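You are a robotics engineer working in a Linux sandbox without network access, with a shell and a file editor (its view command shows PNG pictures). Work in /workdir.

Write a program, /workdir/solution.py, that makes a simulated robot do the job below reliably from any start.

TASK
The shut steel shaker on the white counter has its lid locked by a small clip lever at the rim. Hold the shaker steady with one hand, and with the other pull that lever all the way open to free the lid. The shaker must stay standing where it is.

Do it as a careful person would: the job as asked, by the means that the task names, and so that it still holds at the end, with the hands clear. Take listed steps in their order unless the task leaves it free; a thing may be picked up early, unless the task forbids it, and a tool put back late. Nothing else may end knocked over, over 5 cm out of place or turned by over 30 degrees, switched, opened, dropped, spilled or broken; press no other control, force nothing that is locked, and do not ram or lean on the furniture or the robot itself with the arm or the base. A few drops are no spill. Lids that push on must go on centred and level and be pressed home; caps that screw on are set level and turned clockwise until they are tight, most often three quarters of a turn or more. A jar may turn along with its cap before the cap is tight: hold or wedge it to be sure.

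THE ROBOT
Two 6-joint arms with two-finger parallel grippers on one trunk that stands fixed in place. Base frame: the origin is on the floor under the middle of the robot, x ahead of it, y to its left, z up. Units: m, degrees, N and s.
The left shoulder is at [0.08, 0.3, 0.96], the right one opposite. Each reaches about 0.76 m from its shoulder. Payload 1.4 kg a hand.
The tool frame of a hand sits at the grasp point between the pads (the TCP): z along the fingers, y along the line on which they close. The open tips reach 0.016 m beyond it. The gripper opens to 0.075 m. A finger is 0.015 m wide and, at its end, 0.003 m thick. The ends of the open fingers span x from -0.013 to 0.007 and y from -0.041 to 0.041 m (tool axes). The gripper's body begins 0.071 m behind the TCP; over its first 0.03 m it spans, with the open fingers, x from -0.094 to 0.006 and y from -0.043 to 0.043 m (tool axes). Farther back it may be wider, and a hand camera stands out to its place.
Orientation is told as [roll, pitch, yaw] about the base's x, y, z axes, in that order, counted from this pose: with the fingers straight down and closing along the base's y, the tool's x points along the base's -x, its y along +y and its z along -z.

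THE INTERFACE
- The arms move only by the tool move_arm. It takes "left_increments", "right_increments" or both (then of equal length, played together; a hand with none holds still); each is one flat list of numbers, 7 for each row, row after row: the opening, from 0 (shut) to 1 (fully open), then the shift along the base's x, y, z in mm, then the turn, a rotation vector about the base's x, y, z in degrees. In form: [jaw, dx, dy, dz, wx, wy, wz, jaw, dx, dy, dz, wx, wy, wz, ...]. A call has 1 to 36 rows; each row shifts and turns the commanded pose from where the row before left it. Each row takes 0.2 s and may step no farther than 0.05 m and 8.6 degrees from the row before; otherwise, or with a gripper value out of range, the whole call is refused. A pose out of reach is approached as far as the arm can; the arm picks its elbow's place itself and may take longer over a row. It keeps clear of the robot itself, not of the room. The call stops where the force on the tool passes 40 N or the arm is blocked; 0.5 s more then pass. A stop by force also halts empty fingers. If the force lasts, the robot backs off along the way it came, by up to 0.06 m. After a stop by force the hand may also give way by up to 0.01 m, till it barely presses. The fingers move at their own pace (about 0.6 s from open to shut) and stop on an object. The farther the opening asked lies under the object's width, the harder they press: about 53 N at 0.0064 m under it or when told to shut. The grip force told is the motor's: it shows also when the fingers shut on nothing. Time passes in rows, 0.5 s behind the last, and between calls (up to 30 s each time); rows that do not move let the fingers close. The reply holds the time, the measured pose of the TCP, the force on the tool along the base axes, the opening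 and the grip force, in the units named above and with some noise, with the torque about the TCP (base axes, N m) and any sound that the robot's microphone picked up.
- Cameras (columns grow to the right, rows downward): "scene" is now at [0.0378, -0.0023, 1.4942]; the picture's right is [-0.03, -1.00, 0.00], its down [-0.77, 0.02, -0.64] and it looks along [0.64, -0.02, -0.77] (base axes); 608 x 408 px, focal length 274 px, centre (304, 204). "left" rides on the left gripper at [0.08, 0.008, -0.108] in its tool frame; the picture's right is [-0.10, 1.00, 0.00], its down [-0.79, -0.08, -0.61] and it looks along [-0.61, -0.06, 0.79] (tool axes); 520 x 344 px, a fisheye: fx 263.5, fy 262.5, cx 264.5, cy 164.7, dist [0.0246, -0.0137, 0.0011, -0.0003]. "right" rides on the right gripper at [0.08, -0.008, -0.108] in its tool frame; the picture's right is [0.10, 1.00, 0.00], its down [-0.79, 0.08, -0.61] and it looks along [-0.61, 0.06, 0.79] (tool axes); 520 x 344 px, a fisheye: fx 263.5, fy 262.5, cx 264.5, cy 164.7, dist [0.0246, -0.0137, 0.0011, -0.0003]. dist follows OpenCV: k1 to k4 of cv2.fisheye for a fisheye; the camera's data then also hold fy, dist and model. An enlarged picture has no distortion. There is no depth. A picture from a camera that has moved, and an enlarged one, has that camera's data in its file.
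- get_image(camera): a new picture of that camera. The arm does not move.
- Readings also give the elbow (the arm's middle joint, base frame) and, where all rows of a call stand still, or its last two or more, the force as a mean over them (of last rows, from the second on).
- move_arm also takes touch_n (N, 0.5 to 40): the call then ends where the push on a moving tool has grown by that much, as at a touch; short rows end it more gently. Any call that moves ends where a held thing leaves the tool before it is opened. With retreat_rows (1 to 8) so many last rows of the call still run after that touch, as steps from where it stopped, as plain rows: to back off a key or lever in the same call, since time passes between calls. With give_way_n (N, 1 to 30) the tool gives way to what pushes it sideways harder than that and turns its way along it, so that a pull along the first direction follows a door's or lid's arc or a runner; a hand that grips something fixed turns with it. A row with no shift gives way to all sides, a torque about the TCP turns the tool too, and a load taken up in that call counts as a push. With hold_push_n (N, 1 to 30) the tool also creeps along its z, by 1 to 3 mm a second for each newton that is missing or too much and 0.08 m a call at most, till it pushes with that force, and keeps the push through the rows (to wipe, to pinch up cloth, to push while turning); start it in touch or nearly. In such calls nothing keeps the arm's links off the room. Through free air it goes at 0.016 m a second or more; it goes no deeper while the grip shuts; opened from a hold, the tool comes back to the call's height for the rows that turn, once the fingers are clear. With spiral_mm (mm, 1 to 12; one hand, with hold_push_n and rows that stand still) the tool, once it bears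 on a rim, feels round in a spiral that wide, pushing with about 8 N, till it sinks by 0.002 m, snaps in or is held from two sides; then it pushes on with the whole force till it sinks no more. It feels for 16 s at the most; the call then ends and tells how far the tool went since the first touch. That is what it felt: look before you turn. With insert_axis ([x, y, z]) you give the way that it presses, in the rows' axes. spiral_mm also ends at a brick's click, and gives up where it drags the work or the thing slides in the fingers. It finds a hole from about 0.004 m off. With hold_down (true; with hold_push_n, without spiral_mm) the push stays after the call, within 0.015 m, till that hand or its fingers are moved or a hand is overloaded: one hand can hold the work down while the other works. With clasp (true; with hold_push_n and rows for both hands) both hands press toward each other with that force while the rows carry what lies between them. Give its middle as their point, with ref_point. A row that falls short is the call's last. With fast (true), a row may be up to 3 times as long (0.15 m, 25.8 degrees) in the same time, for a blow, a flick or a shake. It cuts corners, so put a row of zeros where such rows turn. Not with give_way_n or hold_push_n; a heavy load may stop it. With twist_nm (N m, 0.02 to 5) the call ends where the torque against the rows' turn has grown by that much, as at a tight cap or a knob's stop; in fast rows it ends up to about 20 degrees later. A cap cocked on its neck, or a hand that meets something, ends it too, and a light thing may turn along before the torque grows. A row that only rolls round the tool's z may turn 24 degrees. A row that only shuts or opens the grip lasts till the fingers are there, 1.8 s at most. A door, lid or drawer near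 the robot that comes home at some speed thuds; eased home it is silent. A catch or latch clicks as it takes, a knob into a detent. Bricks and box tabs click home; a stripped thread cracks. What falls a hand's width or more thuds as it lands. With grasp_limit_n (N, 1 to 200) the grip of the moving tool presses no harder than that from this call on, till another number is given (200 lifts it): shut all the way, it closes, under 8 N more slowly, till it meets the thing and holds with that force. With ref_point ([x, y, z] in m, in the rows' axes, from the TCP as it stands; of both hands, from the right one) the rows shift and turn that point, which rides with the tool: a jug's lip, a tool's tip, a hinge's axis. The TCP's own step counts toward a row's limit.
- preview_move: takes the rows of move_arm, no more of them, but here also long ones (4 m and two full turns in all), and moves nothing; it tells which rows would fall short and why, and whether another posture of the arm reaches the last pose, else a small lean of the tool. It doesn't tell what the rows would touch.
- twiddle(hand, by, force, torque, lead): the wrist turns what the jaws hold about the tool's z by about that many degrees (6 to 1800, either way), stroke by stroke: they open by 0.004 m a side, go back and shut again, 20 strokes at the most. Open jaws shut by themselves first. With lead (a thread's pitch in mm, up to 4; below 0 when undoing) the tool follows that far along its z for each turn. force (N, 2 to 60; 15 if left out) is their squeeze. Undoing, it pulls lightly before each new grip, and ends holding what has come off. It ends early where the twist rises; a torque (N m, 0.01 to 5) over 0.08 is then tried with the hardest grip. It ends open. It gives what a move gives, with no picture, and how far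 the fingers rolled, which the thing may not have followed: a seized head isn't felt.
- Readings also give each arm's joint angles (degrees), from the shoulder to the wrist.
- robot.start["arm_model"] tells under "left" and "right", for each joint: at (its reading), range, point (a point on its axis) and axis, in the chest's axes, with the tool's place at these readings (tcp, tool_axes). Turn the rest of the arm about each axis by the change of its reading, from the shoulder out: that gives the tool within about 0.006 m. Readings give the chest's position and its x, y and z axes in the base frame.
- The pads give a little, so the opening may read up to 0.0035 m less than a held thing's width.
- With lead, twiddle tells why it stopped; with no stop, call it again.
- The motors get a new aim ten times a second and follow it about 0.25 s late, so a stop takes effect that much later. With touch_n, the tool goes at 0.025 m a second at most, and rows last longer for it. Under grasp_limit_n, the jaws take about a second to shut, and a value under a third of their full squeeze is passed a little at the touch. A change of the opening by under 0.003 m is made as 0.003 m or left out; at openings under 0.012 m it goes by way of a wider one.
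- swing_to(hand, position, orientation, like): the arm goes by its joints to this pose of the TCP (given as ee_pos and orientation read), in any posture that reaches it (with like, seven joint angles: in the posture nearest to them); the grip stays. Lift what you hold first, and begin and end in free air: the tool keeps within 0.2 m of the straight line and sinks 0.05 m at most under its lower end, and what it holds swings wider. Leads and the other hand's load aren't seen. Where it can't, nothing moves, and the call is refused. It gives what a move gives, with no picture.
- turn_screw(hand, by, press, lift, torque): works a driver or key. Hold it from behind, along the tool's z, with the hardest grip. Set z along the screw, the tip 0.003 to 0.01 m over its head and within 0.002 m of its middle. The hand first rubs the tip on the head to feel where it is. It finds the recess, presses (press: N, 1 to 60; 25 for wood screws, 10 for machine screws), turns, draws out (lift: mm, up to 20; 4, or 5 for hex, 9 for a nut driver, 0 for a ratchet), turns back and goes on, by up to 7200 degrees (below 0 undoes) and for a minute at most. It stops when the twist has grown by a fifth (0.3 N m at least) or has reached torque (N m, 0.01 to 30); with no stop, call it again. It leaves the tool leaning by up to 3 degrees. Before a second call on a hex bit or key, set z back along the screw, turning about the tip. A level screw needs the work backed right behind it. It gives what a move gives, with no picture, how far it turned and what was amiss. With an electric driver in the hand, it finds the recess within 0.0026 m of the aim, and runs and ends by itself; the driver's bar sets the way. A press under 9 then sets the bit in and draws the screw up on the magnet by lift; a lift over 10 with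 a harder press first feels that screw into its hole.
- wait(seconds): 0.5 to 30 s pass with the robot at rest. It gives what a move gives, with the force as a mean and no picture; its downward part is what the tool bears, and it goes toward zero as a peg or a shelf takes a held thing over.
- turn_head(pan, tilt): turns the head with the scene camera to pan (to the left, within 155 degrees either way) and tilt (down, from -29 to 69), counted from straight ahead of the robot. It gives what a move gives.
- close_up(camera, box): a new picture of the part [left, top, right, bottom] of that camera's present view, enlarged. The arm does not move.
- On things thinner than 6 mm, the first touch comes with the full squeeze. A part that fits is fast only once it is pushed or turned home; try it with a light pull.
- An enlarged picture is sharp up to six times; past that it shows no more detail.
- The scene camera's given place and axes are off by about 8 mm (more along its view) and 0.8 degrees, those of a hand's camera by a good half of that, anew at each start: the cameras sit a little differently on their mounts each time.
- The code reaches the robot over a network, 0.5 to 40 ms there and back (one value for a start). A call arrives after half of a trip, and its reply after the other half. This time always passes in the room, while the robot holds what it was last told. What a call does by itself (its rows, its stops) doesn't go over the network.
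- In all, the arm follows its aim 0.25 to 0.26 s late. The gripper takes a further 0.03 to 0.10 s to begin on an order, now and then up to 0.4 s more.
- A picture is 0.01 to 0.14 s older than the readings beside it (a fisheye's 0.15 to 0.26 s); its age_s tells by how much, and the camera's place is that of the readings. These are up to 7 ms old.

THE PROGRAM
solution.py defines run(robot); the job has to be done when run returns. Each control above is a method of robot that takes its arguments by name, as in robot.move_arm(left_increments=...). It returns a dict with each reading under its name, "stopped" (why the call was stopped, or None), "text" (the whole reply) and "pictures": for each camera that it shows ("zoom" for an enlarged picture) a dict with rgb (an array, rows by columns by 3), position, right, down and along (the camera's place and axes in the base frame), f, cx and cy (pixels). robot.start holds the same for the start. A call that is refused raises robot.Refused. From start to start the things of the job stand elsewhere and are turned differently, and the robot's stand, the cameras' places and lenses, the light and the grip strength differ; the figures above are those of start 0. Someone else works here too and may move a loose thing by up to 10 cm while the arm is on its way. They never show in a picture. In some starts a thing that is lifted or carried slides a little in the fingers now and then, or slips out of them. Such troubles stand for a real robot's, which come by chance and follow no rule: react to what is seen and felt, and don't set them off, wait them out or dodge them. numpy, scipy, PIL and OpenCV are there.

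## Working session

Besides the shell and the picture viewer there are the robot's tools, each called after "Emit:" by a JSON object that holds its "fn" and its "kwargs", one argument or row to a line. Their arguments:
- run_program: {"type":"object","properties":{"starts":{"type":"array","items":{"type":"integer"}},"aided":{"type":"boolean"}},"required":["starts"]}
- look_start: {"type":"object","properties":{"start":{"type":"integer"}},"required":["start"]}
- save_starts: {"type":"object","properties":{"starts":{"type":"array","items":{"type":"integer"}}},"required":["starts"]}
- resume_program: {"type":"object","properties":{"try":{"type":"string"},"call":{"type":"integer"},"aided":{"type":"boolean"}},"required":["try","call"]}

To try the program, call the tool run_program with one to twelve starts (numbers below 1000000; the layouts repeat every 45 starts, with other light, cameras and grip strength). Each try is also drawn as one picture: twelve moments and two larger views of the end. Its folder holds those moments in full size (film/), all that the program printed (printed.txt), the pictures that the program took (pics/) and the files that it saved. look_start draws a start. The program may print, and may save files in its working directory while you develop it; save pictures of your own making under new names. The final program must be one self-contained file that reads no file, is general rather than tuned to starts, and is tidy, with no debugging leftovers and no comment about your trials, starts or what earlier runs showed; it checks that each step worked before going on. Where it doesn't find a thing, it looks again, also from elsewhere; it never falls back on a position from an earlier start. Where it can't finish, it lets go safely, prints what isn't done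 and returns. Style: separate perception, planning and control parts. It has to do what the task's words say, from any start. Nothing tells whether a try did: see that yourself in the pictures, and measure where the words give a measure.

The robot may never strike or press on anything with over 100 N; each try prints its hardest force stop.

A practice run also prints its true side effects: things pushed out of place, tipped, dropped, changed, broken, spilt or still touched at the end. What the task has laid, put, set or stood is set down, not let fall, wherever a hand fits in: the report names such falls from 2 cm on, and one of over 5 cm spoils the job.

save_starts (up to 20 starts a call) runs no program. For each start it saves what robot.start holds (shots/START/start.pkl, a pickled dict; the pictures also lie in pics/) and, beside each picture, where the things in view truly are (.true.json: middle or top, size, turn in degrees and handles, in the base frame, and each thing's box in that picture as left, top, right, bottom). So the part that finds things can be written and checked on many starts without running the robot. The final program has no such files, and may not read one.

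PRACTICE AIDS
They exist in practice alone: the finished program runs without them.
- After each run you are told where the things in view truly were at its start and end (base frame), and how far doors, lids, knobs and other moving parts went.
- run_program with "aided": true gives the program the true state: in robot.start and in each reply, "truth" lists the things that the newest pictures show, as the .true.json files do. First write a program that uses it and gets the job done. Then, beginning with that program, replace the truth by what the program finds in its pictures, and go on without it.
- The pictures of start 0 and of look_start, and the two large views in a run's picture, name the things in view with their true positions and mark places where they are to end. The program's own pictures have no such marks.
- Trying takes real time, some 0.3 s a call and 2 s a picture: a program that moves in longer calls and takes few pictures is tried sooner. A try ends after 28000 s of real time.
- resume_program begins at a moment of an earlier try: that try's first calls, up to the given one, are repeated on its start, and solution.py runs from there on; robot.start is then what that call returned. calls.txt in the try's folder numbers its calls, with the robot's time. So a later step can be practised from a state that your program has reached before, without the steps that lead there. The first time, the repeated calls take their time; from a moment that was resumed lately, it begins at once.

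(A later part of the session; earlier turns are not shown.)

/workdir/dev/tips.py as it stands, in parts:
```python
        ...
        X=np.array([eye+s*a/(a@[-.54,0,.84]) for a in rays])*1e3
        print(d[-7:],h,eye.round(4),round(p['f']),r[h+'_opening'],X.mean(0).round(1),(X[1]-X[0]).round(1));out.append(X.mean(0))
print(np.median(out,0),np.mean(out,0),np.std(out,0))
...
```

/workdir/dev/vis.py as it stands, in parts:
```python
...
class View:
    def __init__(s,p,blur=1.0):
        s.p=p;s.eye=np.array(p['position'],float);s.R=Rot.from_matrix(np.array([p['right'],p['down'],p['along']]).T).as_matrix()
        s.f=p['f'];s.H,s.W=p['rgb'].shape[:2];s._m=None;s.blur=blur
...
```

View /workdir/pics/m.png

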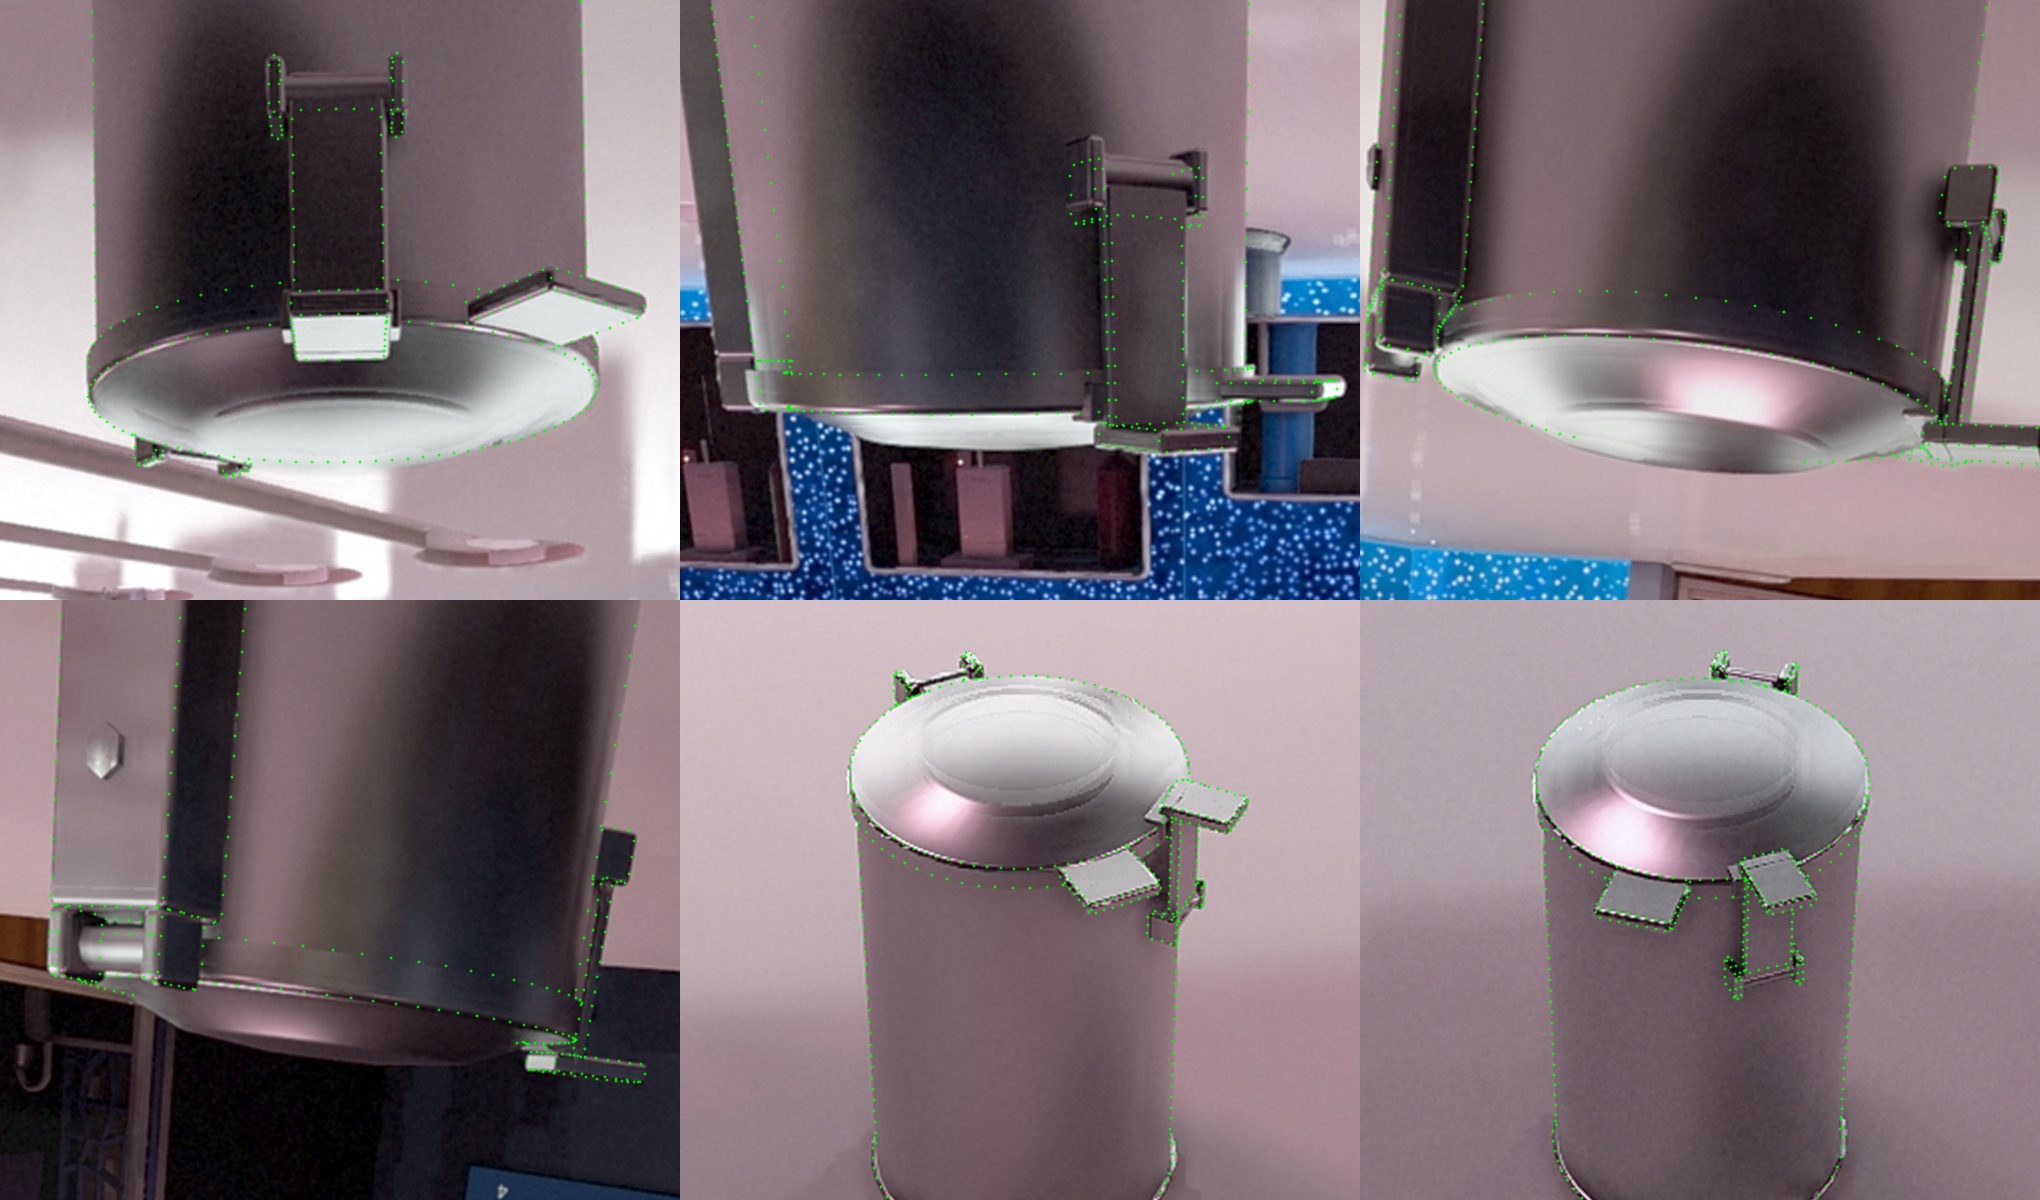

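```bash
cd /workdir/dev; sed -i "s/r\[h+'_opening'\],//" tips.py; python3 tips.py && cp ../pics/m.png ../pics/tips.png; python3 -c "
import pickle
L=pickle.load(open('../runs/007_start2/log.pkl','rb'))
for t,r in L[:3]: print(t,r.keys(),r['text'][:200])"
```

```text
start11 left [ 0.0803  0.0077 -0.1074] 406 [28.  -1.9 -1.5] [-7.8 76.4 -5. ]
start11 right [ 0.0796 -0.0077 -0.1077] 406 [10.  -0.9 15.6] [ 0.3 77.   0.2]
start13 left [ 0.0795  0.0077 -0.1073] 406 [ 9.1 -0.6 11.8] [ 0.3 77.   0.2]
start13 right [ 0.0797 -0.0079 -0.1075] 406 [11.2 -8.  11.1] [-0.9 77.  -0.6]
start15 left [ 0.0797  0.0077 -0.1072] 406 [ 8.9 -5.2 17.3] [ 0.2 77.   0.1]
start15 right [ 0.0796 -0.0078 -0.1075] 406 [ 3.4  0.1 10.3] [-0.5 77.  -0.3]
start17 left [ 0.0804  0.0079 -0.1074] 406 [ 3.3  3.3 18.7] [ 0. 77.  0.]
start17 right [ 0.08   -0.0079 -0.1075] 406 [ 3.   0.8 14.9] [-0.4 77.  -0.2]
_start2 left [ 0.0795  0.0076 -0.1076] 406 [ 5.1 -0.8  9.4] [ 0. 77.  0.]
_start2 right [ 0.0797 -0.0078 -0.1076] 406 [ 8.8 -1.9 13.4] [-0.4 77.  -0.2]
start23 left [ 0.0794  0.008  -0.1075] 406 [ 0.5 -1.3 15.9] [-0.4 77.  -0.2]
start23 right [ 0.0795 -0.0077 -0.1074] 406 [12.1 -1.5 11.6] [ 0.1 77.   0. ]
start24 left [ 0.0795  0.0081 -0.1075] 406 [10.3  4.4  9.5] [-0.1 77.  -0.1]
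start24 right [ 0.0798 -0.0079 -0.1075] 406 [22.7  2.5 -0.8] [14.9 74.9  9.6]
start35 left [ 0.0796  0.0079 -0.1074] 406 [ 2.   0.9 18.4] [-0.2 77.  -0.2]
start35 right [ 0.0797 -0.0076 -0.1075] 406 [17.2  3.9  7.2] [10.4 76.   6.7]
start37 left [ 0.08    0.0082 -0.1074] 406 [10.3  0.5 13. ] [ 0.2 77.   0.1]
start37 right [ 0.0799 -0.0075 -0.1073] 406 [25.6  4.5 -9.2] [11.2 75.8  7.2]
_start4 left [ 0.0801  0.0073 -0.1076] 406 [ 8.1 -2.4 11.2] [ 0.3 77.   0.2]
_start4 right [ 0.0796 -0.0079 -0.1077] 406 [10.6 -0.2  5.7] [-0.6 77.  -0.4]
_start6 left [ 0.0803  0.0076 -0.1073] 406 [11.4  1.5  6.8] [-0.1 77.  -0.1]
_start6 right [ 0.0797 -0.0078 -0.1074] 406 [ 9.   0.7 13.7] [-0.3 77.  -0.2]
_start9 left [ 0.0801  0.0076 -0.1078] 406 [ 6.6 -3.   2.2] [ 0.6 77.   0.4]
_start9 right [ 0.078  -0.0081 -0.1051] 406 [-2.9  0.3 23. ] [ 0.4 77.   0.2]
[ 9.05344292e+00 -9.29348955e-03  1.14328355e+01] [ 9.76308276 -0.17823077 10.39259321] [7.32965974 2.84583252 7.10934169]
sscene dict_keys(['stopped', 'text', 'taken', 'truth', 'pictures']) taken
sscenezoom dict_keys(['stopped', 'text', '4.53 times; it has an f, cx and cy of its own', 'truth', 'pictures']) 4.53 times; it has an f, cx and cy of its own
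fleft dict_keys(['stopped', 'text', '1.54 times; it has an f, cx and cy of its own', 'truth', 'pictures']) 1.54 times; it has an f, cx and cy of its own
```

View /workdir/pics/tips.png

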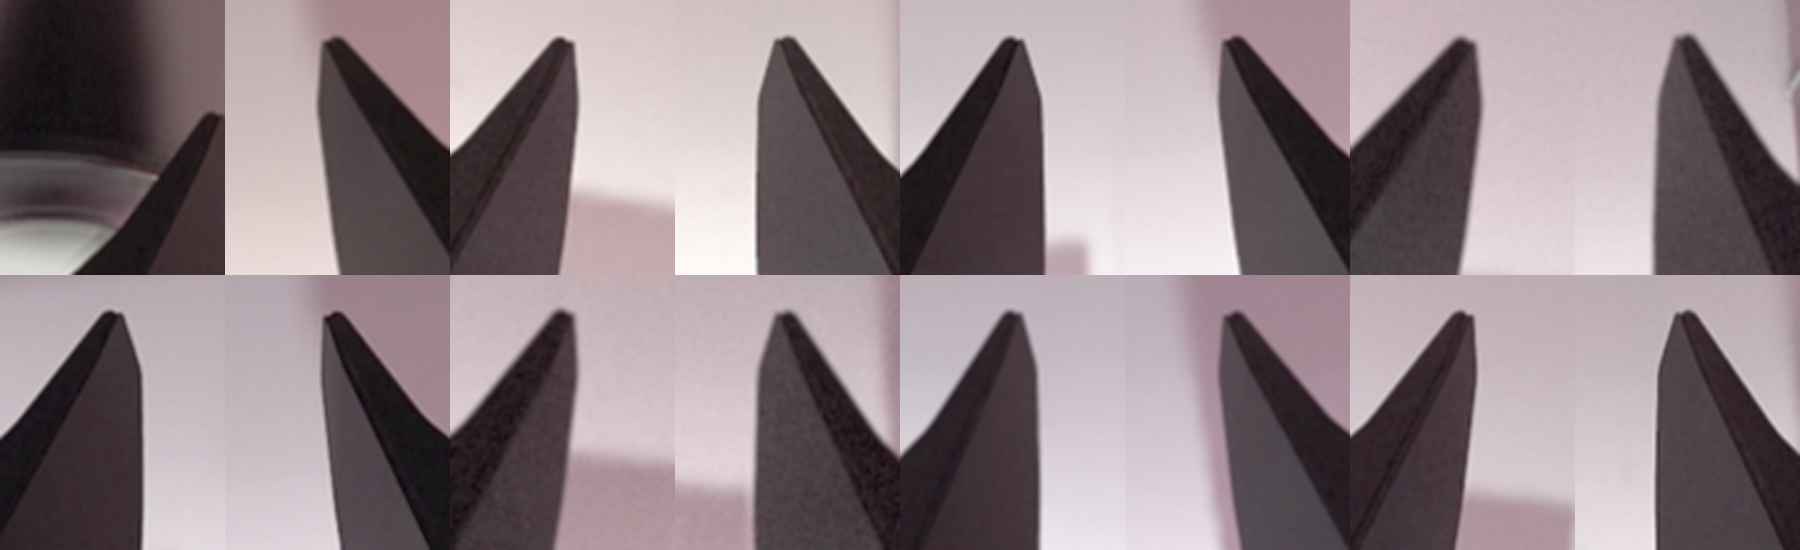

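```bash
cd /workdir/dev; cat > a_geom.py <<'E'
"""Open the clip lever of a steel shaker while the other hand holds the shaker steady."""
from dataclasses import dataclass
from functools import cached_property
from itertools import product

import cv2
import numpy as np
from scipy.spatial.transform import Rotation

# ---------------------------------------------------------------------------
# Geometry (metres and degrees)
# ---------------------------------------------------------------------------

EX, EY, EZ = np.eye(3)
FINGERS_DOWN = np.diag([-1.0, 1.0, -1.0])
SIDES = {"left": 1, "right": -1}


def norm(v):
    return float(np.linalg.norm(v))


def unit(v):
    return v / (np.linalg.norm(v, axis=-1, keepdims=True) + 1e-12)


def rot(vector):
    """Matrix of a rotation vector in degrees."""
    return cv2.Rodrigues(np.radians(vector, dtype=float))[0]


def rot_vector(matrix):
    return Rotation.from_matrix(matrix).as_rotvec(degrees=True)


def orthonormal(columns):
    return Rotation.from_matrix(np.array(columns, float).T).as_matrix()


def bearing(v):
    return float(np.degrees(np.arctan2(v[1], v[0])))


def wrap(angle):
    return (angle + 180.0) % 360.0 - 180.0


@dataclass(frozen=True)
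class Pose:
    R: np.ndarray
    p: np.ndarray

    def __matmul__(self, other):
        return Pose(self.R @ other.R, self.apply(other.p))

    def apply(self, points):
        return np.asarray(points) @ self.R.T + self.p

    def inverse(self):
        return Pose(self.R.T, -self.R.T @ self.p)

    def shifted(self, shift):
        return Pose(self.R, self.p + shift)

    def turned(self, vector, about):
        turn = rot(vector)
        return Pose(turn @ self.R, about + turn @ (self.p - about))

    def backed(self, distance):
        """The pose drawn back along its own z."""
        return self.shifted(-distance * self.R[:, 2])

    def step_to(self, other):
        return other.p - self.p, rot_vector(other.R @ self.R.T)


IDENTITY = Pose(np.eye(3), np.zeros(3))


def hand_pose(position, heading, dip, roll=0.0):
    """Fingers pointing towards `heading`, `dip` below the horizontal."""
    axes = rot(heading * EZ) @ rot((dip - 90.0) * EY) @ FINGERS_DOWN @ rot(roll * EZ)
    return Pose(axes, np.asarray(position, float))


# ---------------------------------------------------------------------------
# The shaker's shape. Its frame: origin under its middle, z up, x to the lever.
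# ---------------------------------------------------------------------------

COUNTER_HEIGHT = 0.90
WALL_RADIUS = 0.0507
RIM_RADIUS, RIM_BOTTOM, RIM_TOP = 0.0523, 0.1548, 0.1619
FOOT_RADIUS, FOOT_HEIGHT = 0.052, 0.0017
LID_TOP = 0.172
UPPER_MIDDLE = 0.14 * EZ
LEVER_PIVOT = np.array([0.0548, 0.0, 0.1245])
LEVER_WIDTH = 0.015
LEVER_TRAVEL = 50.0
LID_TAB_BEARING = -38.0
HINGE_BEARING = LID_TAB_BEARING + 180.0

BODY, LEVER, FITTING = range(3)
SOLID_DISCS = (  # radius, bottom, top: what hides edges behind it
    (WALL_RADIUS - 0.0004, 0.0, RIM_BOTTOM),
    (RIM_RADIUS - 0.0004, RIM_BOTTOM + 0.0002, RIM_TOP - 0.0002),
    (0.040, RIM_BOTTOM, 0.165),
    (0.029, RIM_BOTTOM, 0.170),
)
BOXES = (  # part, bearing, lowest corner, highest corner
    (LEVER, 0.0, (0.0544, -0.0074, 0.1262), (0.0572, 0.0074, 0.1641)),
    (LEVER, 0.0, (0.0503, -0.0074, 0.1641), (0.0730, 0.0074, 0.1679)),
    (FITTING, 0.0, (0.0495, 0.0093, 0.1194), (0.0586, 0.0113, 0.1289)),
    (FITTING, 0.0, (0.0495, -0.0113, 0.1194), (0.0586, -0.0093, 0.1289)),
    (FITTING, LID_TAB_BEARING, (0.0505, -0.0115, 0.1573), (0.0705, 0.0115, 0.1608)),
    (FITTING, HINGE_BEARING, (0.0506, -0.0135, 0.0690), (0.0647, 0.0135, 0.1524)),
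    (FITTING, HINGE_BEARING, (0.0547, 0.0110, 0.1524), (0.0647, 0.0135, 0.1636)),
    (FITTING, HINGE_BEARING, (0.0547, -0.0135, 0.1524), (0.0647, -0.0110, 0.1636)),
)


def lever_motion(angle):
    """Carries points of the shut lever to where they lie at this opening."""
    return IDENTITY.turned(angle * EY, LEVER_PIVOT)


def standing(position, heading):
    return Pose(rot(heading * EZ), np.asarray(position, float))


E
cat > b_percept.py <<'E'
# ---------------------------------------------------------------------------
# Perception: the shaker's outline is matched to the edges in a picture
# ---------------------------------------------------------------------------

@dataclass(frozen=True)
class Edges:
    """Points on edges, with the edges' directions, weights and parts."""
    points: np.ndarray
    tangents: np.ndarray
    weights: np.ndarray
    parts: np.ndarray

    @staticmethod
    def join(pieces):
        return Edges(*(np.concatenate(field) for field in
                       zip(*((e.points, e.tangents, e.weights, e.parts) for e in pieces))))

    @staticmethod
    def line(start, end, spacing, weight=1.0, part=BODY):
        span = np.subtract(end, start)
        n = max(1, round(norm(span) / spacing))
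        return Edges(start + np.outer((np.arange(n) + 0.5) / n, span),
                     np.tile(unit(span), (n, 1)), np.full(n, weight), np.full(n, part))

    @staticmethod
    def circle(radius, height, spacing, weight):
        n = int(2 * np.pi * radius / spacing)
        angles = np.arange(n) * 2 * np.pi / n
        outward = np.c_[np.cos(angles), np.sin(angles), np.zeros(n)]
        return Edges(radius * outward + height * EZ, np.cross(EZ, outward),
                     np.full(n, weight), np.full(n, BODY))

    def where(self, keep):
        return Edges(self.points[keep], self.tangents[keep], self.weights[keep], self.parts[keep])

    def weighted(self, factors):
        return Edges(self.points, self.tangents, self.weights * factors, self.parts)

    def placed(self, pose):
        return Edges(pose.apply(self.points), self.tangents @ pose.R.T, self.weights, self.parts)


def box_edges(part, corners, eye):
    """The edges of a box that face the eye; silhouettes weigh more than creases."""
    facing = np.array([eye < corners[0], eye > corners[1]], int)
    pieces = []
    for k, a, b in product(range(3), (0, 1), (0, 1)):
        i, j = (k + 1) % 3, (k + 2) % 3
        faces = facing[a, i] + facing[b, j]
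        if faces:
            ends = corners.copy()
            ends[:, i], ends[:, j] = corners[a, i], corners[b, j]
            pieces.append(Edges.line(*ends, 0.003, 1.0 / faces, part))
    return Edges.join(pieces)


def unhidden(starts, rays, boxes):
    """Which rays leave the shaker without passing through it."""
    free = np.ones(len(starts), bool)
    a = (rays[:, :2] ** 2).sum(1)
    b = (starts[:, :2] * rays[:, :2]).sum(1)
    for radius, bottom, top in SOLID_DISCS:
        root = np.sqrt(np.maximum(b * b - a * ((starts[:, :2] ** 2).sum(1) - radius ** 2), 0))
        caps = (np.array([[bottom], [top]]) - starts[:, 2]) / (rays[:, 2] + 1e-12)
        enter = np.maximum(np.maximum((-root - b) / a, caps.min(0)), 0)
        free &= np.minimum((root - b) / a, caps.max(0)) <= enter
    for _, pose, corners in boxes:
        inner = corners + np.array([[1e-4], [-1e-4]])
        sides = (inner[:, None] - pose.inverse().apply(starts)) / (rays @ pose.R + 1e-12)
        free &= sides.max(0).min(1) <= np.maximum(sides.min(0).max(1), 0)
    return free


def outline(eye, lever=0.0, parts=(BODY, LEVER, FITTING)):
    """The shaker's edges that show from `eye`, all in the shaker's frame."""
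    pieces = [Edges.circle(FOOT_RADIUS, FOOT_HEIGHT, 0.005, 1.5),
              Edges.circle(RIM_RADIUS, RIM_TOP, 0.004, 1.3),
              Edges.circle(RIM_RADIUS, RIM_BOTTOM, 0.005, 0.5)]
    graze = np.degrees(np.arccos(min(1.0, WALL_RADIUS / norm(eye[:2]))))
    for side in (-1, 1):
        foot = rot((bearing(eye) + side * graze) * EZ) @ (WALL_RADIUS * EX)
        pieces.append(Edges.line(foot + 0.006 * EZ, foot + RIM_BOTTOM * EZ, 0.004, 1.5))
    boxes = [(part, lever_motion(lever) if part == LEVER else standing(np.zeros(3), turn),
              np.array(corners)) for part, turn, *corners in BOXES if part in parts]
    pieces += [box_edges(part, corners, pose.inverse().apply(eye)).placed(pose)
               for part, pose, corners in boxes]
    edges = Edges.join(pieces)
    rays = unit(eye - edges.points)
    edges = edges.weighted(np.linalg.norm(np.cross(edges.tangents, rays), axis=1))
    return edges.where(unhidden(edges.points + 0.0004 * rays, rays, boxes))


class View:
    """A picture with its camera, and its edge strength for each edge direction."""
    DIRECTIONS = 12

    def __init__(self, picture, eye_shift=0.0):
        self.picture = picture
        self.eye = np.asarray(picture["position"], float) + eye_shift
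        self.axes = orthonormal([picture[name] for name in ("right", "down", "along")])
        self.focal = np.array([picture["f"], picture.get("fy", picture["f"])])
        self.centre = np.array([picture["cx"], picture["cy"]]) - 0.5
        self.size = np.array(picture["rgb"].shape[1::-1])

    def project(self, points):
        local = (points - self.eye) @ self.axes
        if self.picture.get("model") == "fisheye":
            off_axis = np.linalg.norm(local[..., :2], axis=-1, keepdims=True) + 1e-12
            angle = np.arctan2(off_axis, local[..., 2:])
            scale = angle * np.polyval([*self.picture["dist"][::-1], 1.0], angle ** 2) / off_axis
        else:
            scale = 1.0 / np.maximum(local[..., 2:], 1e-3)
        return self.centre + self.focal * local[..., :2] * scale

    def ray(self, pixel):
        """The direction in which a pixel of an undistorted picture looks."""
        return unit(self.axes @ np.append((pixel - self.centre) / self.focal, 1.0))

    def inside(self, pixels):
        return ((pixels >= 1) & (pixels < self.size - 2)).all(-1)

    def trace(self, points, tangents):
        """Pixels, normals and direction indices of edge points."""
        pixels = self.project(points)
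        along = unit(self.project(points + 1e-4 * tangents) - pixels)
        normals = along[..., ::-1] * (-1, 1)
        turns = np.arctan2(normals[..., 1], normals[..., 0]) / np.pi
        return pixels, normals, np.round(turns * self.DIRECTIONS).astype(int) % self.DIRECTIONS

    @cached_property
    def log_image(self):
        return cv2.GaussianBlur(np.log(self.picture["rgb"].astype(np.float32) + 25), (0, 0), 0.8)

    @cached_property
    def strength(self):
        y, x = np.mgrid[-6:7, -6:7]
        slopes = []
        for angle in np.arange(self.DIRECTIONS) * np.pi / self.DIRECTIONS:
            across = x * np.cos(angle) + y * np.sin(angle)
            along = y * np.cos(angle) - x * np.sin(angle)
            kernel = across * np.exp(-0.5 * ((across / 0.8) ** 2 + (along / 2.2) ** 2))
            slope = cv2.filter2D(self.log_image, -1, kernel / (kernel * across).sum())
            slopes.append(np.sqrt((slope ** 2).mean(2)))
        slopes = np.array(slopes)
        grain = max(0.008, 3 * float(np.median(slopes[:, ::4, ::4])))
        clutter = np.array([cv2.GaussianBlur(slope, (0, 0), 4) for slope in slopes])
        edge = np.maximum(slopes - np.roll(slopes, self.DIRECTIONS // 2, axis=0), 0)
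        return edge / (edge + grain + clutter)

    def contrast(self, blur):
        """Edge strength above that of the surroundings, spread over `blur` pixels."""
        return np.array([cv2.GaussianBlur(layer, (0, 0), blur) - cv2.GaussianBlur(layer, (0, 0), 8)
                         for layer in self.strength])

    @cached_property
    def fine(self):
        return self.contrast(0.5)

    @cached_property
    def broad(self):
        return self.contrast(2.0)

    def sample(self, layers, pixels, directions):
        inside = self.inside(pixels)
        pixels = pixels * inside[..., None]
        whole = pixels.astype(int)
        (i, j), (u, v) = np.moveaxis(whole, -1, 0), np.moveaxis(pixels - whole, -1, 0)
        upper = layers[directions, j, i] * (1 - u) + layers[directions, j, i + 1] * u
        lower = layers[directions, j + 1, i] * (1 - u) + layers[directions, j + 1, i + 1] * u
        return inside * (upper * (1 - v) + lower * v)

    def support(self, edges, layers):
        """The mean contrast under those edges that fall within the picture."""
        pixels, _, directions = self.trace(edges.points, edges.tangents)
        shown = max(edges.weights @ self.inside(pixels), 0.5 * edges.weights.sum(), 1e-9)
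        return float(edges.weights @ self.sample(layers, pixels, directions) / shown)


def best_shift(layers, pixels, layer_of, weights, reach, stride=1):
    """The shift of all pixels, up to `reach`, with the greatest weighted sum of the layers."""
    padded = np.pad(layers[:, ::stride, ::stride], ((0, 0),) + ((2 * (reach // stride),) * 2,) * 2)
    r = reach // stride
    total = np.zeros((2 * r + 1, 2 * r + 1), np.float32)
    for (x, y), k, weight in zip(np.round(pixels / stride).astype(int) + r, layer_of, weights):
        if 0 <= x < padded.shape[2] - 2 * r and 0 <= y < padded.shape[1] - 2 * r:
            total += np.float32(weight) * padded[k, y:y + 2 * r + 1, x:x + 2 * r + 1]
    row, column = np.unravel_index(total.argmax(), total.shape)
    return total[row, column] / np.abs(weights).sum(), stride * np.array([column - r, row - r])


class Matcher:
    """Fits the shaker's pose to one view."""

    def __init__(self, view, lever=0.0, parts=(BODY, LEVER, FITTING)):
        self.view, self.lever, self.parts = view, lever, parts

    def edges(self, pose):
        return outline(pose.inverse().apply(self.view.eye), self.lever, self.parts)

    def score(self, pose):
        return self.view.support(self.edges(pose).placed(pose), self.view.fine)

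    def refine(self, pose, widths=((6, 5, 4, 3), (3, 2, 2, 1.5), (1.5, 1, 1, 1))):
        """Draws the outline onto the nearest edges, looking ever less far for them."""
        view = self.view
        damping = np.diag(np.repeat([0.01, 0.1], 3) ** -2.0)
        for stage in widths:
            shape = self.edges(pose)
            for width in stage:
                edges, middle = shape.placed(pose), pose.apply(UPPER_MIDDLE)
                pixels, normals, directions = view.trace(edges.points, edges.tangents)
                offsets = np.linspace(-2.5, 2.5, 21)
                probes = pixels[:, None] + normals[:, None] * width * offsets[:, None]
                pull = view.sample(view.strength, probes, directions[:, None]) ** 2
                pull *= np.exp(-0.5 * offsets ** 2)
                mass = pull.sum(1) + 1e-9
                weights = edges.weights * mass / (mass + 0.3)
                moved = view.project(edges.points + 1e-4 * np.eye(3)[:, None]) - pixels
                slope = (moved * normals).sum(-1).T / (1e-4 * width)
                jacobian = np.c_[slope, np.cross(edges.points - middle, slope)]
                step = 1.4 * np.linalg.solve(jacobian.T @ (jacobian * weights[:, None]) + damping,
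                                             jacobian.T @ (weights * (pull @ offsets) / mass))
                pose = pose.turned(np.degrees(step[3:]), middle).shifted(step[:3])
        return pose

    def varied(self, pose, about, scale, roll=0.0, yaw=0.0, nod=0.0):
        """The pose changed so that the point `about` keeps its place in the picture."""
        sight = about - self.view.eye
        turn = roll * unit(sight) + yaw * pose.R[:, 2] + nod * unit(np.cross(sight, EZ))
        return pose.turned(turn, about).shifted((scale - 1) * sight)

    def slide(self, pose, reach):
        """Swings the pose round the eye to where its outline is best supported."""
        view, edges = self.view, self.edges(pose).placed(pose)
        pixels, _, directions = view.trace(edges.points, edges.tangents)
        score, shift = best_shift(view.broad, pixels, directions, edges.weights, reach, 2)
        middle = view.project(pose.apply(UPPER_MIDDLE))
        swing = np.cross(view.ray(middle), view.ray(middle + shift))
        return score, pose.turned(np.degrees(swing), view.eye)

    def search(self, guess, reach, scales, rolls, hops):
        """The best fit round a guess: a sweep, then hops out of false optima."""
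        middle = guess.apply(UPPER_MIDDLE)
        seeds = sorted((self.slide(self.varied(guess, middle, scale, roll), reach)
                        for scale in scales for roll in rolls), key=lambda seed: -seed[0])
        best = max((self.refine(pose) for _, pose in seeds[:5]), key=self.score)
        random = np.random.default_rng(0)
        for _ in range(hops):
            points = best.apply(self.edges(best).points)
            points = points[self.view.inside(self.view.project(points))]
            if not len(points):
                break
            trials = [self.varied(best, random.choice(points), random.normal(1, 0.04),
                                  *random.normal(0, (1.5, 3.5, 3.5))) for _ in range(3)]
            _, seed = max((self.slide(trial, 16) for trial in trials), key=lambda seed: seed[0])
            best = max(best, self.refine(seed), key=self.score)
        return best


def likely_places(view, count=3):
    """Places on the counter where a wide picture may show the shaker, best first."""
    grid = np.mgrid[0.25:0.95:0.005, -0.55:0.55:0.005].reshape(2, -1).T
    places = np.c_[grid, np.full(len(grid), COUNTER_HEIGHT)]
    shape = outline(np.array([0.55, 0.0, view.eye[2] - COUNTER_HEIGHT]), parts=(BODY,))
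    shape = shape.where(slice(None, None, 2))
    layers, scores = view.contrast(1.0), []
    for batch in np.array_split(places, 16):
        facing = unit((view.eye - batch) * (1, 1, 0))
        frames = np.stack([facing, np.cross(EZ, facing), np.tile(EZ, (len(batch), 1))], axis=1)
        pixels, _, directions = view.trace(batch[:, None] + shape.points @ frames,
                                           shape.tangents @ frames)
        scores.append(view.sample(layers, pixels, directions) @ shape.weights)
    scores, found = np.concatenate(scores), []
    for _ in range(count):
        found.append(places[scores.argmax()])
        scores[np.linalg.norm(places - found[-1], axis=1) < 0.06] = -np.inf
    return found


def lever_angle(view, pose):
    """How far the lever stands open, and how well the picture supports that."""
    eye, scores = pose.inverse().apply(view.eye), {}
    for angle in np.arange(-3.0, LEVER_TRAVEL + 6, 0.5):
        edges = outline(eye, angle)
        scores[angle] = view.support(edges.where(edges.parts == LEVER).placed(pose), view.fine)
    return max(scores.items(), key=lambda item: item[1])


def fit_anew(view, place):
    """The pose of a shaker that stands near `place`, turned any way, and the fit's score."""
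    pose = Matcher(view, parts=(BODY,)).search(standing(place, 0.0), 70, (0.95, 1, 1.05), (0,), 2)
    matcher = Matcher(view, parts=(BODY, FITTING))
    turns = [pose @ standing(np.zeros(3), turn) for turn in range(0, 360, 3)]
    scores = np.array([view.support(matcher.edges(turn).placed(turn), view.broad) for turn in turns])
    peaks = np.flatnonzero((scores >= np.roll(scores, 1)) & (scores >= np.roll(scores, -1)))
    pose = max((matcher.refine(turns[k]) for k in peaks[np.argsort(-scores[peaks])][:4]),
               key=matcher.score)
    return pose, matcher.score(pose)


E
cat > build.sh <<'E'
cd /workdir/dev; cat a_geom.py b_percept.py $(ls c_*.py d_*.py e_*.py 2>/dev/null) > sol.py
E
sh build.sh; cat > t_wide.py <<'E'
import pickle,json,time
from sol import *
L=pickle.load(open('layouts.pkl','rb'))
for s in range(45):
    d=pickle.load(open(f'../shots/{s}/start.pkl','rb'));t=time.time()
    P=likely_places(View(d['pictures']['scene']))
    print(s,[int(norm(p-L[s][0])*1e3) for p in P],'%.1f'%(time.time()-t),end=' | ')
print()
M,F=pickle.load(open('F3.pkl','rb'))
for f in F:
    if f['tag'][0]!='s': continue
    v=View(f['p']);t=time.time();P,sc=fit_anew(v,f['C']+[.01,-.01,0]);t=time.time()-t
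    print(f['s'],'%.3f'%sc,((P.p-f['C'])*1e3).round(1),rot_vector(P.R@rot(-f['th']*EZ)).round(1),np.round(lever_angle(v,P),2),'%.1f'%t)
E
python3 t_wide.py
```

```text
0 [14, 422, 329] 1.5 | 1 [7, 124, 427] 1.2 | 2 [15, 502, 391] 1.2 | 3 [16, 779, 755] 1.2 | 4 [12, 70, 107] 1.2 | 5 [8, 323, 436] 1.1 | 6 [11, 303, 405] 1.2 | 7 [10, 107, 317] 1.2 | 8 [6, 70, 478] 1.2 | 9 [4, 587, 107] 1.2 | 10 [10, 96, 287] 1.2 | 11 [2, 144, 121] 1.2 | 12 [9, 489, 500] 1.2 | 13 [20, 463, 362] 1.2 | 14 [6, 355, 394] 1.2 | 15 [9, 446, 277] 1.1 | 16 [27, 95, 459] 1.1 | 17 [13, 74, 221] 1.1 | 18 [22, 358, 254] 1.1 | 19 [14, 485, 364] 1.2 | 20 [22, 496, 382] 1.2 | 21 [8, 426, 297] 1.2 | 22 [13, 329, 436] 1.2 | 23 [24, 314, 615] 1.2 | 24 [20, 134, 279] 1.2 | 25 [13, 103, 474] 1.2 | 26 [17, 415, 380] 1.1 | 27 [11, 545, 436] 1.1 | 28 [3, 274, 160] 1.1 | 29 [9, 115, 56] 1.1 | 30 [18, 516, 260] 1.1 | 31 [20, 459, 347] 1.2 | 32 [11, 339, 97] 1.2 | 33 [4, 419, 356] 1.2 | 34 [25, 490, 96] 1.2 | 35 [36, 252, 146] 1.2 | 36 [4, 358, 257] 1.1 | 37 [7, 74, 562] 1.1 | 38 [13, 122, 546] 1.1 | 39 [8, 247, 108] 1.1 | 40 [11, 540, 131] 1.2 | 41 [10, 159, 330] 1.2 | 42 [16, 76, 577] 1.2 | 43 [4, 368, 294] 1.2 | 44 [4, 63, 294] 1.2 | 
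11 0.273 [ 9.5 -1.4 -9.3] [-0.7  0.2  0.3] [0.5 0.2] 1.1
13 0.270 [20.   6.7  1.4] [-0.1 -0.8  1.4] [0.   0.27] 1.1
15 0.269 [  5.    6.1 -11.4] [0.3 0.6 0.2] [0.5  0.29] 1.1
17 0.283 [  5.3   0.8 -13.2] [ 0.2  0.8 -0.3] [0.5  0.28] 1.1
2 0.273 [ 13.6  -5.5 -25.1] [-0.2  0.4  0.2] [1.   0.23] 1.1
23 0.272 [ -5.4 -16.6   2.2] [-0.3  0.1  0.2] [0.   0.28] 1.1
24 0.262 [17.9  5.1  2.2] [ 0.2 -0.6  0.6] [0.   0.26] 1.1
35 0.253 [ 24.  -16.7   9.3] [-0.3 -1.2 -0.2] [0.   0.23] 1.1
37 0.270 [22.7 -6.7 -9.8] [ 0.4  0.4 -0.3] [0.5  0.25] 1.1
4 0.268 [ 28.4  -5.8 -19.2] [ 0.3  0.1 -0.6] [0.5  0.23] 1.2
6 0.269 [ 20.7   9.3 -13.2] [0.5 0.1 0.5] [0.   0.27] 1.1
9 0.286 [ 21.7   3.8 -10.2] [-0.3  0.1 -0.3] [0.5  0.26] 1.1
```

```bash
cd /workdir/dev; cat > t_hand.py <<'E'
import pickle,json,time
from sol import *
M,F=pickle.load(open('F3.pkl','rb'));rg=np.random.default_rng(1)
for f in F:
    if f['tag'][0]=='s': continue
    v=View(f['p']);m=Matcher(v);out=[];t=time.time()
    for k in range(2):
        g=standing(f['C']+rg.normal(0,.008,3),f['th']+rg.normal(0,2))
        out.append(m.search(g,130,(.88,.92,.96,1,1.04,1.08,1.12),(-6,-3,0,3,6),10))
    ref=m.refine(Pose(f['R'],f['t']));tab=[.065,0,.166]
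    print(f['s'],f['tag'][:7],'%.3f'%m.score(ref),*['| %.3f %.1fmm %.1fdeg'%(m.score(P),1e3*norm(P.apply(tab)-ref.apply(tab)),norm(ref.step_to(P)[1])) for P in out],'%.1f'%((time.time()-t)/2))
E
python3 t_hand.py
```

```text
0 v0leftz 0.335 | 0.335 0.0mm 0.0deg | 0.335 0.0mm 0.0deg 1.4
0 v1leftz 0.241 | 0.227 1.2mm 0.9deg | 0.227 1.2mm 0.9deg 1.4
0 v2leftz 0.271 | 0.271 0.0mm 0.0deg | 0.271 0.0mm 0.0deg 1.4
0 v3leftz 0.314 | 0.314 0.0mm 0.1deg | 0.314 0.0mm 0.0deg 1.4
0 v4leftz 0.180 | 0.298 16.4mm 1.8deg | 0.298 16.4mm 1.8deg 1.4
0 w0right 0.254 | 0.255 0.0mm 0.1deg | 0.254 0.0mm 0.0deg 1.5
0 w1right 0.243 | 0.244 0.2mm 0.2deg | 0.244 0.2mm 0.2deg 1.4
0 w2right 0.267 | 0.278 7.9mm 6.7deg | 0.278 7.9mm 6.7deg 1.4
11 hleftzo 0.248 | 0.250 0.1mm 0.0deg | 0.248 0.0mm 0.0deg 1.4
11 c0.1rig 0.299 | 0.299 0.0mm 0.0deg | 0.299 0.0mm 0.0deg 1.4
11 c0.045r 0.292 | 0.292 0.0mm 0.0deg | 0.292 0.0mm 0.0deg 1.4
13 hleftzo 0.281 | 0.285 0.1mm 0.0deg | 0.283 0.1mm 0.0deg 1.4
13 c0.1rig 0.262 | 0.263 0.1mm 0.1deg | 0.263 0.1mm 0.1deg 1.3
13 c0.045r 0.260 | 0.260 0.0mm 0.0deg | 0.260 0.0mm 0.0deg 1.3
15 hleftzo 0.254 | 0.262 0.5mm 0.2deg | 0.261 0.4mm 0.2deg 1.3
15 c0.1rig 0.221 | 0.244 3.0mm 2.1deg | 0.244 3.0mm 2.1deg 1.4
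15 c0.045r 0.261 | 0.261 0.0mm 0.0deg | 0.261 0.0mm 0.0deg 1.3
17 hrightz 0.327 | 0.327 0.0mm 0.0deg | 0.327 0.0mm 0.0deg 1.4
17 c0.1lef 0.290 | 0.290 0.0mm 0.0deg | 0.290 0.0mm 0.0deg 1.3
17 c0.045l 0.278 | 0.278 0.0mm 0.0deg | 0.278 0.0mm 0.0deg 1.3
2 hrightz 0.283 | 0.283 0.0mm 0.0deg | 0.283 0.0mm 0.0deg 1.4
2 c0.1lef 0.289 | 0.289 0.2mm 0.2deg | 0.289 0.2mm 0.2deg 1.5
2 c0.045l 0.266 | 0.266 0.2mm 0.1deg | 0.266 0.2mm 0.1deg 1.4
23 hleftzo 0.224 | 0.224 0.0mm 0.0deg | 0.225 0.2mm 0.2deg 1.3
23 c0.1rig 0.326 | 0.326 0.0mm 0.0deg | 0.326 0.0mm 0.0deg 1.4
23 c0.045r 0.320 | 0.321 0.1mm 0.1deg | 0.320 0.0mm 0.0deg 1.7
24 hrightz 0.253 | 0.253 0.1mm 0.0deg | 0.254 0.2mm 0.1deg 1.4
24 c0.1lef 0.325 | 0.325 0.0mm 0.0deg | 0.325 0.0mm 0.0deg 1.3
24 c0.045l 0.317 | 0.318 0.1mm 0.1deg | 0.318 0.2mm 0.1deg 1.3
35 hleftzo 0.298 | 0.300 0.1mm 0.3deg | 0.298 0.0mm 0.0deg 1.2
35 c0.1rig 0.290 | 0.290 0.0mm 0.0deg | 0.290 0.0mm 0.0deg 1.5
35 c0.045r 0.279 | 0.279 0.0mm 0.0deg | 0.279 0.0mm 0.0deg 1.5
37 hleftzo 0.285 | 0.284 0.0mm 0.0deg | 0.284 0.0mm 0.0deg 1.3
37 c0.1rig 0.346 | 0.346 0.0mm 0.0deg | 0.346 0.0mm 0.0deg 1.3
37 c0.045r 0.318 | 0.318 0.0mm 0.0deg | 0.318 0.0mm 0.0deg 1.4
4 hleftzo 0.220 | 0.221 0.1mm 0.1deg | 0.221 0.3mm 0.2deg 1.3
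4 c0.1rig 0.318 | 0.318 0.0mm 0.0deg | 0.318 0.0mm 0.0deg 1.4
4 c0.045r 0.288 | 0.288 0.1mm 0.1deg | 0.288 0.1mm 0.1deg 1.3
6 hleftzo 0.255 | 0.255 0.0mm 0.0deg | 0.255 0.0mm 0.0deg 1.2
6 c0.1rig 0.311 | 0.311 0.0mm 0.0deg | 0.312 0.0mm 0.1deg 1.4
6 c0.045r 0.284 | 0.285 0.0mm 0.0deg | 0.285 0.1mm 0.1deg 1.4
9 hleftzo 0.254 | 0.269 12.1mm 9.0deg | 0.269 12.1mm 9.0deg 1.4
9 c0.1rig 0.299 | 0.299 0.0mm 0.0deg | 0.299 0.0mm 0.0deg 1.4
9 c0.045r 0.290 | 0.290 0.0mm 0.0deg | 0.290 0.0mm 0.0deg 1.4
```

```bash
cd /workdir/dev; cat > c_percept2.py <<'E'
FINGER_CORNER = np.array([0.0055, 0.0393, 0.0152])  # tool frame, jaws fully open
FINGER_OUTLINE = np.array([
    (-0.0135, 0.0375, -0.0100), (-0.0055, 0.0375, 0.0150), (0.0050, 0.0375, 0.0150),
    (0.0055, 0.0405, 0.0148), (0.0115, 0.0465, -0.0090)])


def camera_error(view, hand):
    """Where a hand's camera truly sits less where it is told to, in the tool frame.

    The dark, open fingertips serve as marks. None if they do not show clearly.
    """
    grey = view.log_image.mean(2)
    slopes = np.array([cv2.Sobel(grey, cv2.CV_32F, 1, 0), cv2.Sobel(grey, cv2.CV_32F, 0, 1)]) / 8
    slopes /= np.linalg.norm(slopes, axis=0) + 0.03
    corners, rays = [], []
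    for side in (-1, 1):
        path = FINGER_OUTLINE * (1, side, 1)
        edges = Edges.join([Edges.line(a, b, 0.0007) for a, b in zip(path, path[1:])]).placed(hand)
        pixels, normals, _ = view.trace(edges.points, edges.tangents)
        normals *= np.sign(((pixels - pixels.mean(0)) * normals).sum())
        score, shift = best_shift(slopes, np.repeat(pixels, 2, axis=0), (0, 1) * len(pixels),
                                  normals.ravel(), round(0.13 * view.focal[0]))
        if score < 0.3:
            return None
        corners.append(hand.apply(FINGER_CORNER * (1, side, 1)))
        rays.append(view.ray(view.project(corners[-1]) + shift))
    across = [np.eye(3) - np.outer(ray, ray) for ray in rays]
    eye = np.linalg.solve(sum(across), sum(a @ corner for a, corner in zip(across, corners)))
    misfit = max(norm(a @ (corner - eye)) for a, corner in zip(across, corners))
    return hand.R.T @ (eye - view.eye) if misfit < 0.0015 and norm(eye - view.eye) < 0.025 else None


E
sh build.sh; cat > t_tips.py <<'E'
import pickle,glob
from sol import *
import sol
ims=[];E=[]
bs=sol.best_shift
def spy(*a):
    r=bs(*a);spy.r.append(r);return r
sol.best_shift=spy
for d in sorted(glob.glob('../runs/007_start*')):
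    L=pickle.load(open(d+'/log.pkl','rb'))
    st=pickle.load(open('../shots/%s/start.pkl'%d.split('start')[1],'rb'))
    for tag,r in L:
        if tag[0]!='f': continue
        h=tag[1:];v=View(r['pictures']['zoom']);v0=View(st['pictures'][h]);spy.r=[]
        H0=Pose(Rotation.from_euler('xyz',st[h+'_orientation'],degrees=True).as_matrix()@FINGERS_DOWN,np.array(st[h+'_ee_pos']))
        H=Pose(v.axes,v.eye)@Pose(v0.axes,v0.eye).inverse()@H0
        e=camera_error(v,H);print(d[-7:],h,None if e is None else (e*1e3).round(1),[round(float(s[0]),2) for s in spy.r])
        if e is None: continue
        E.append(e)
        if len(ims)<16:
            v=View(v.picture,H.R@e)
            for sy in(-1,1):
                im=cv2.resize((255*(v.picture['rgb'][...,::-1]/255)**.6).astype(np.uint8),None,fx=3,fy=3,interpolation=cv2.INTER_CUBIC)
                q=(v.project(H.apply(FINGER_OUTLINE*(1,sy,1)))+.5)*3;cv2.polylines(im,[q.astype(np.int32)],False,(0,255,0),1)
                ims.append(cv2.getRectSubPix(im,(240,300),(float(q[2,0]),float(q[2,1]+120))))
print(np.mean(E,0)*1e3,np.std(E,0)*1e3)
cv2.imwrite('../pics/tips.png',np.vstack([np.hstack(ims[:8]),np.hstack(ims[8:16])]))
E
python3 t_tips.py
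```

```text
start11 left [-2.8 -2.6 -2. ] [0.33, 0.48]
start11 right None [0.45, 0.35]
start13 left [1.9 1.1 0.7] [0.37, 0.46]
start13 right None [0.53, 0.35]
start15 left None [0.38, 0.43]
start15 right None [0.49, 0.36]
start17 left None [0.37, 0.45]
start17 right [ 9.4 -1.1 -0.4] [0.45, 0.33]
_start2 left None [0.38, 0.46]
_start2 right [ 2.1  1.6 -0.5] [0.47, 0.36]
start23 left [12.8  1.6  0.4] [0.41, 0.42]
start23 right None [0.45, 0.36]
start24 left [ 1.3 -3.9  4.1] [0.38, 0.41]
start24 right None [0.46, 0.36]
start35 left None [0.34, 0.44]
start35 right [ 6.7 -2.6  3.5] [0.49, 0.32]
start37 left [ 2.2 -0.1  1.5] [0.35, 0.47]
start37 right None [0.43, 0.33]
_start4 left [4.9 2.6 2.5] [0.41, 0.46]
_start4 right [ 1.2 -0.1  7. ] [0.46, 0.35]
_start6 left [ 0.  -1.   5.9] [0.42, 0.48]
_start6 right None [0.41, 0.31]
_start9 left [ 6.6  3.2 12.3] [0.4, 0.41]
_start9 right [18.3 -0.4 -4.2] [0.46, 0.33]
[ 4.96654339 -0.13881139  2.36978636] [5.55655957 2.04726197 4.15103119]
```

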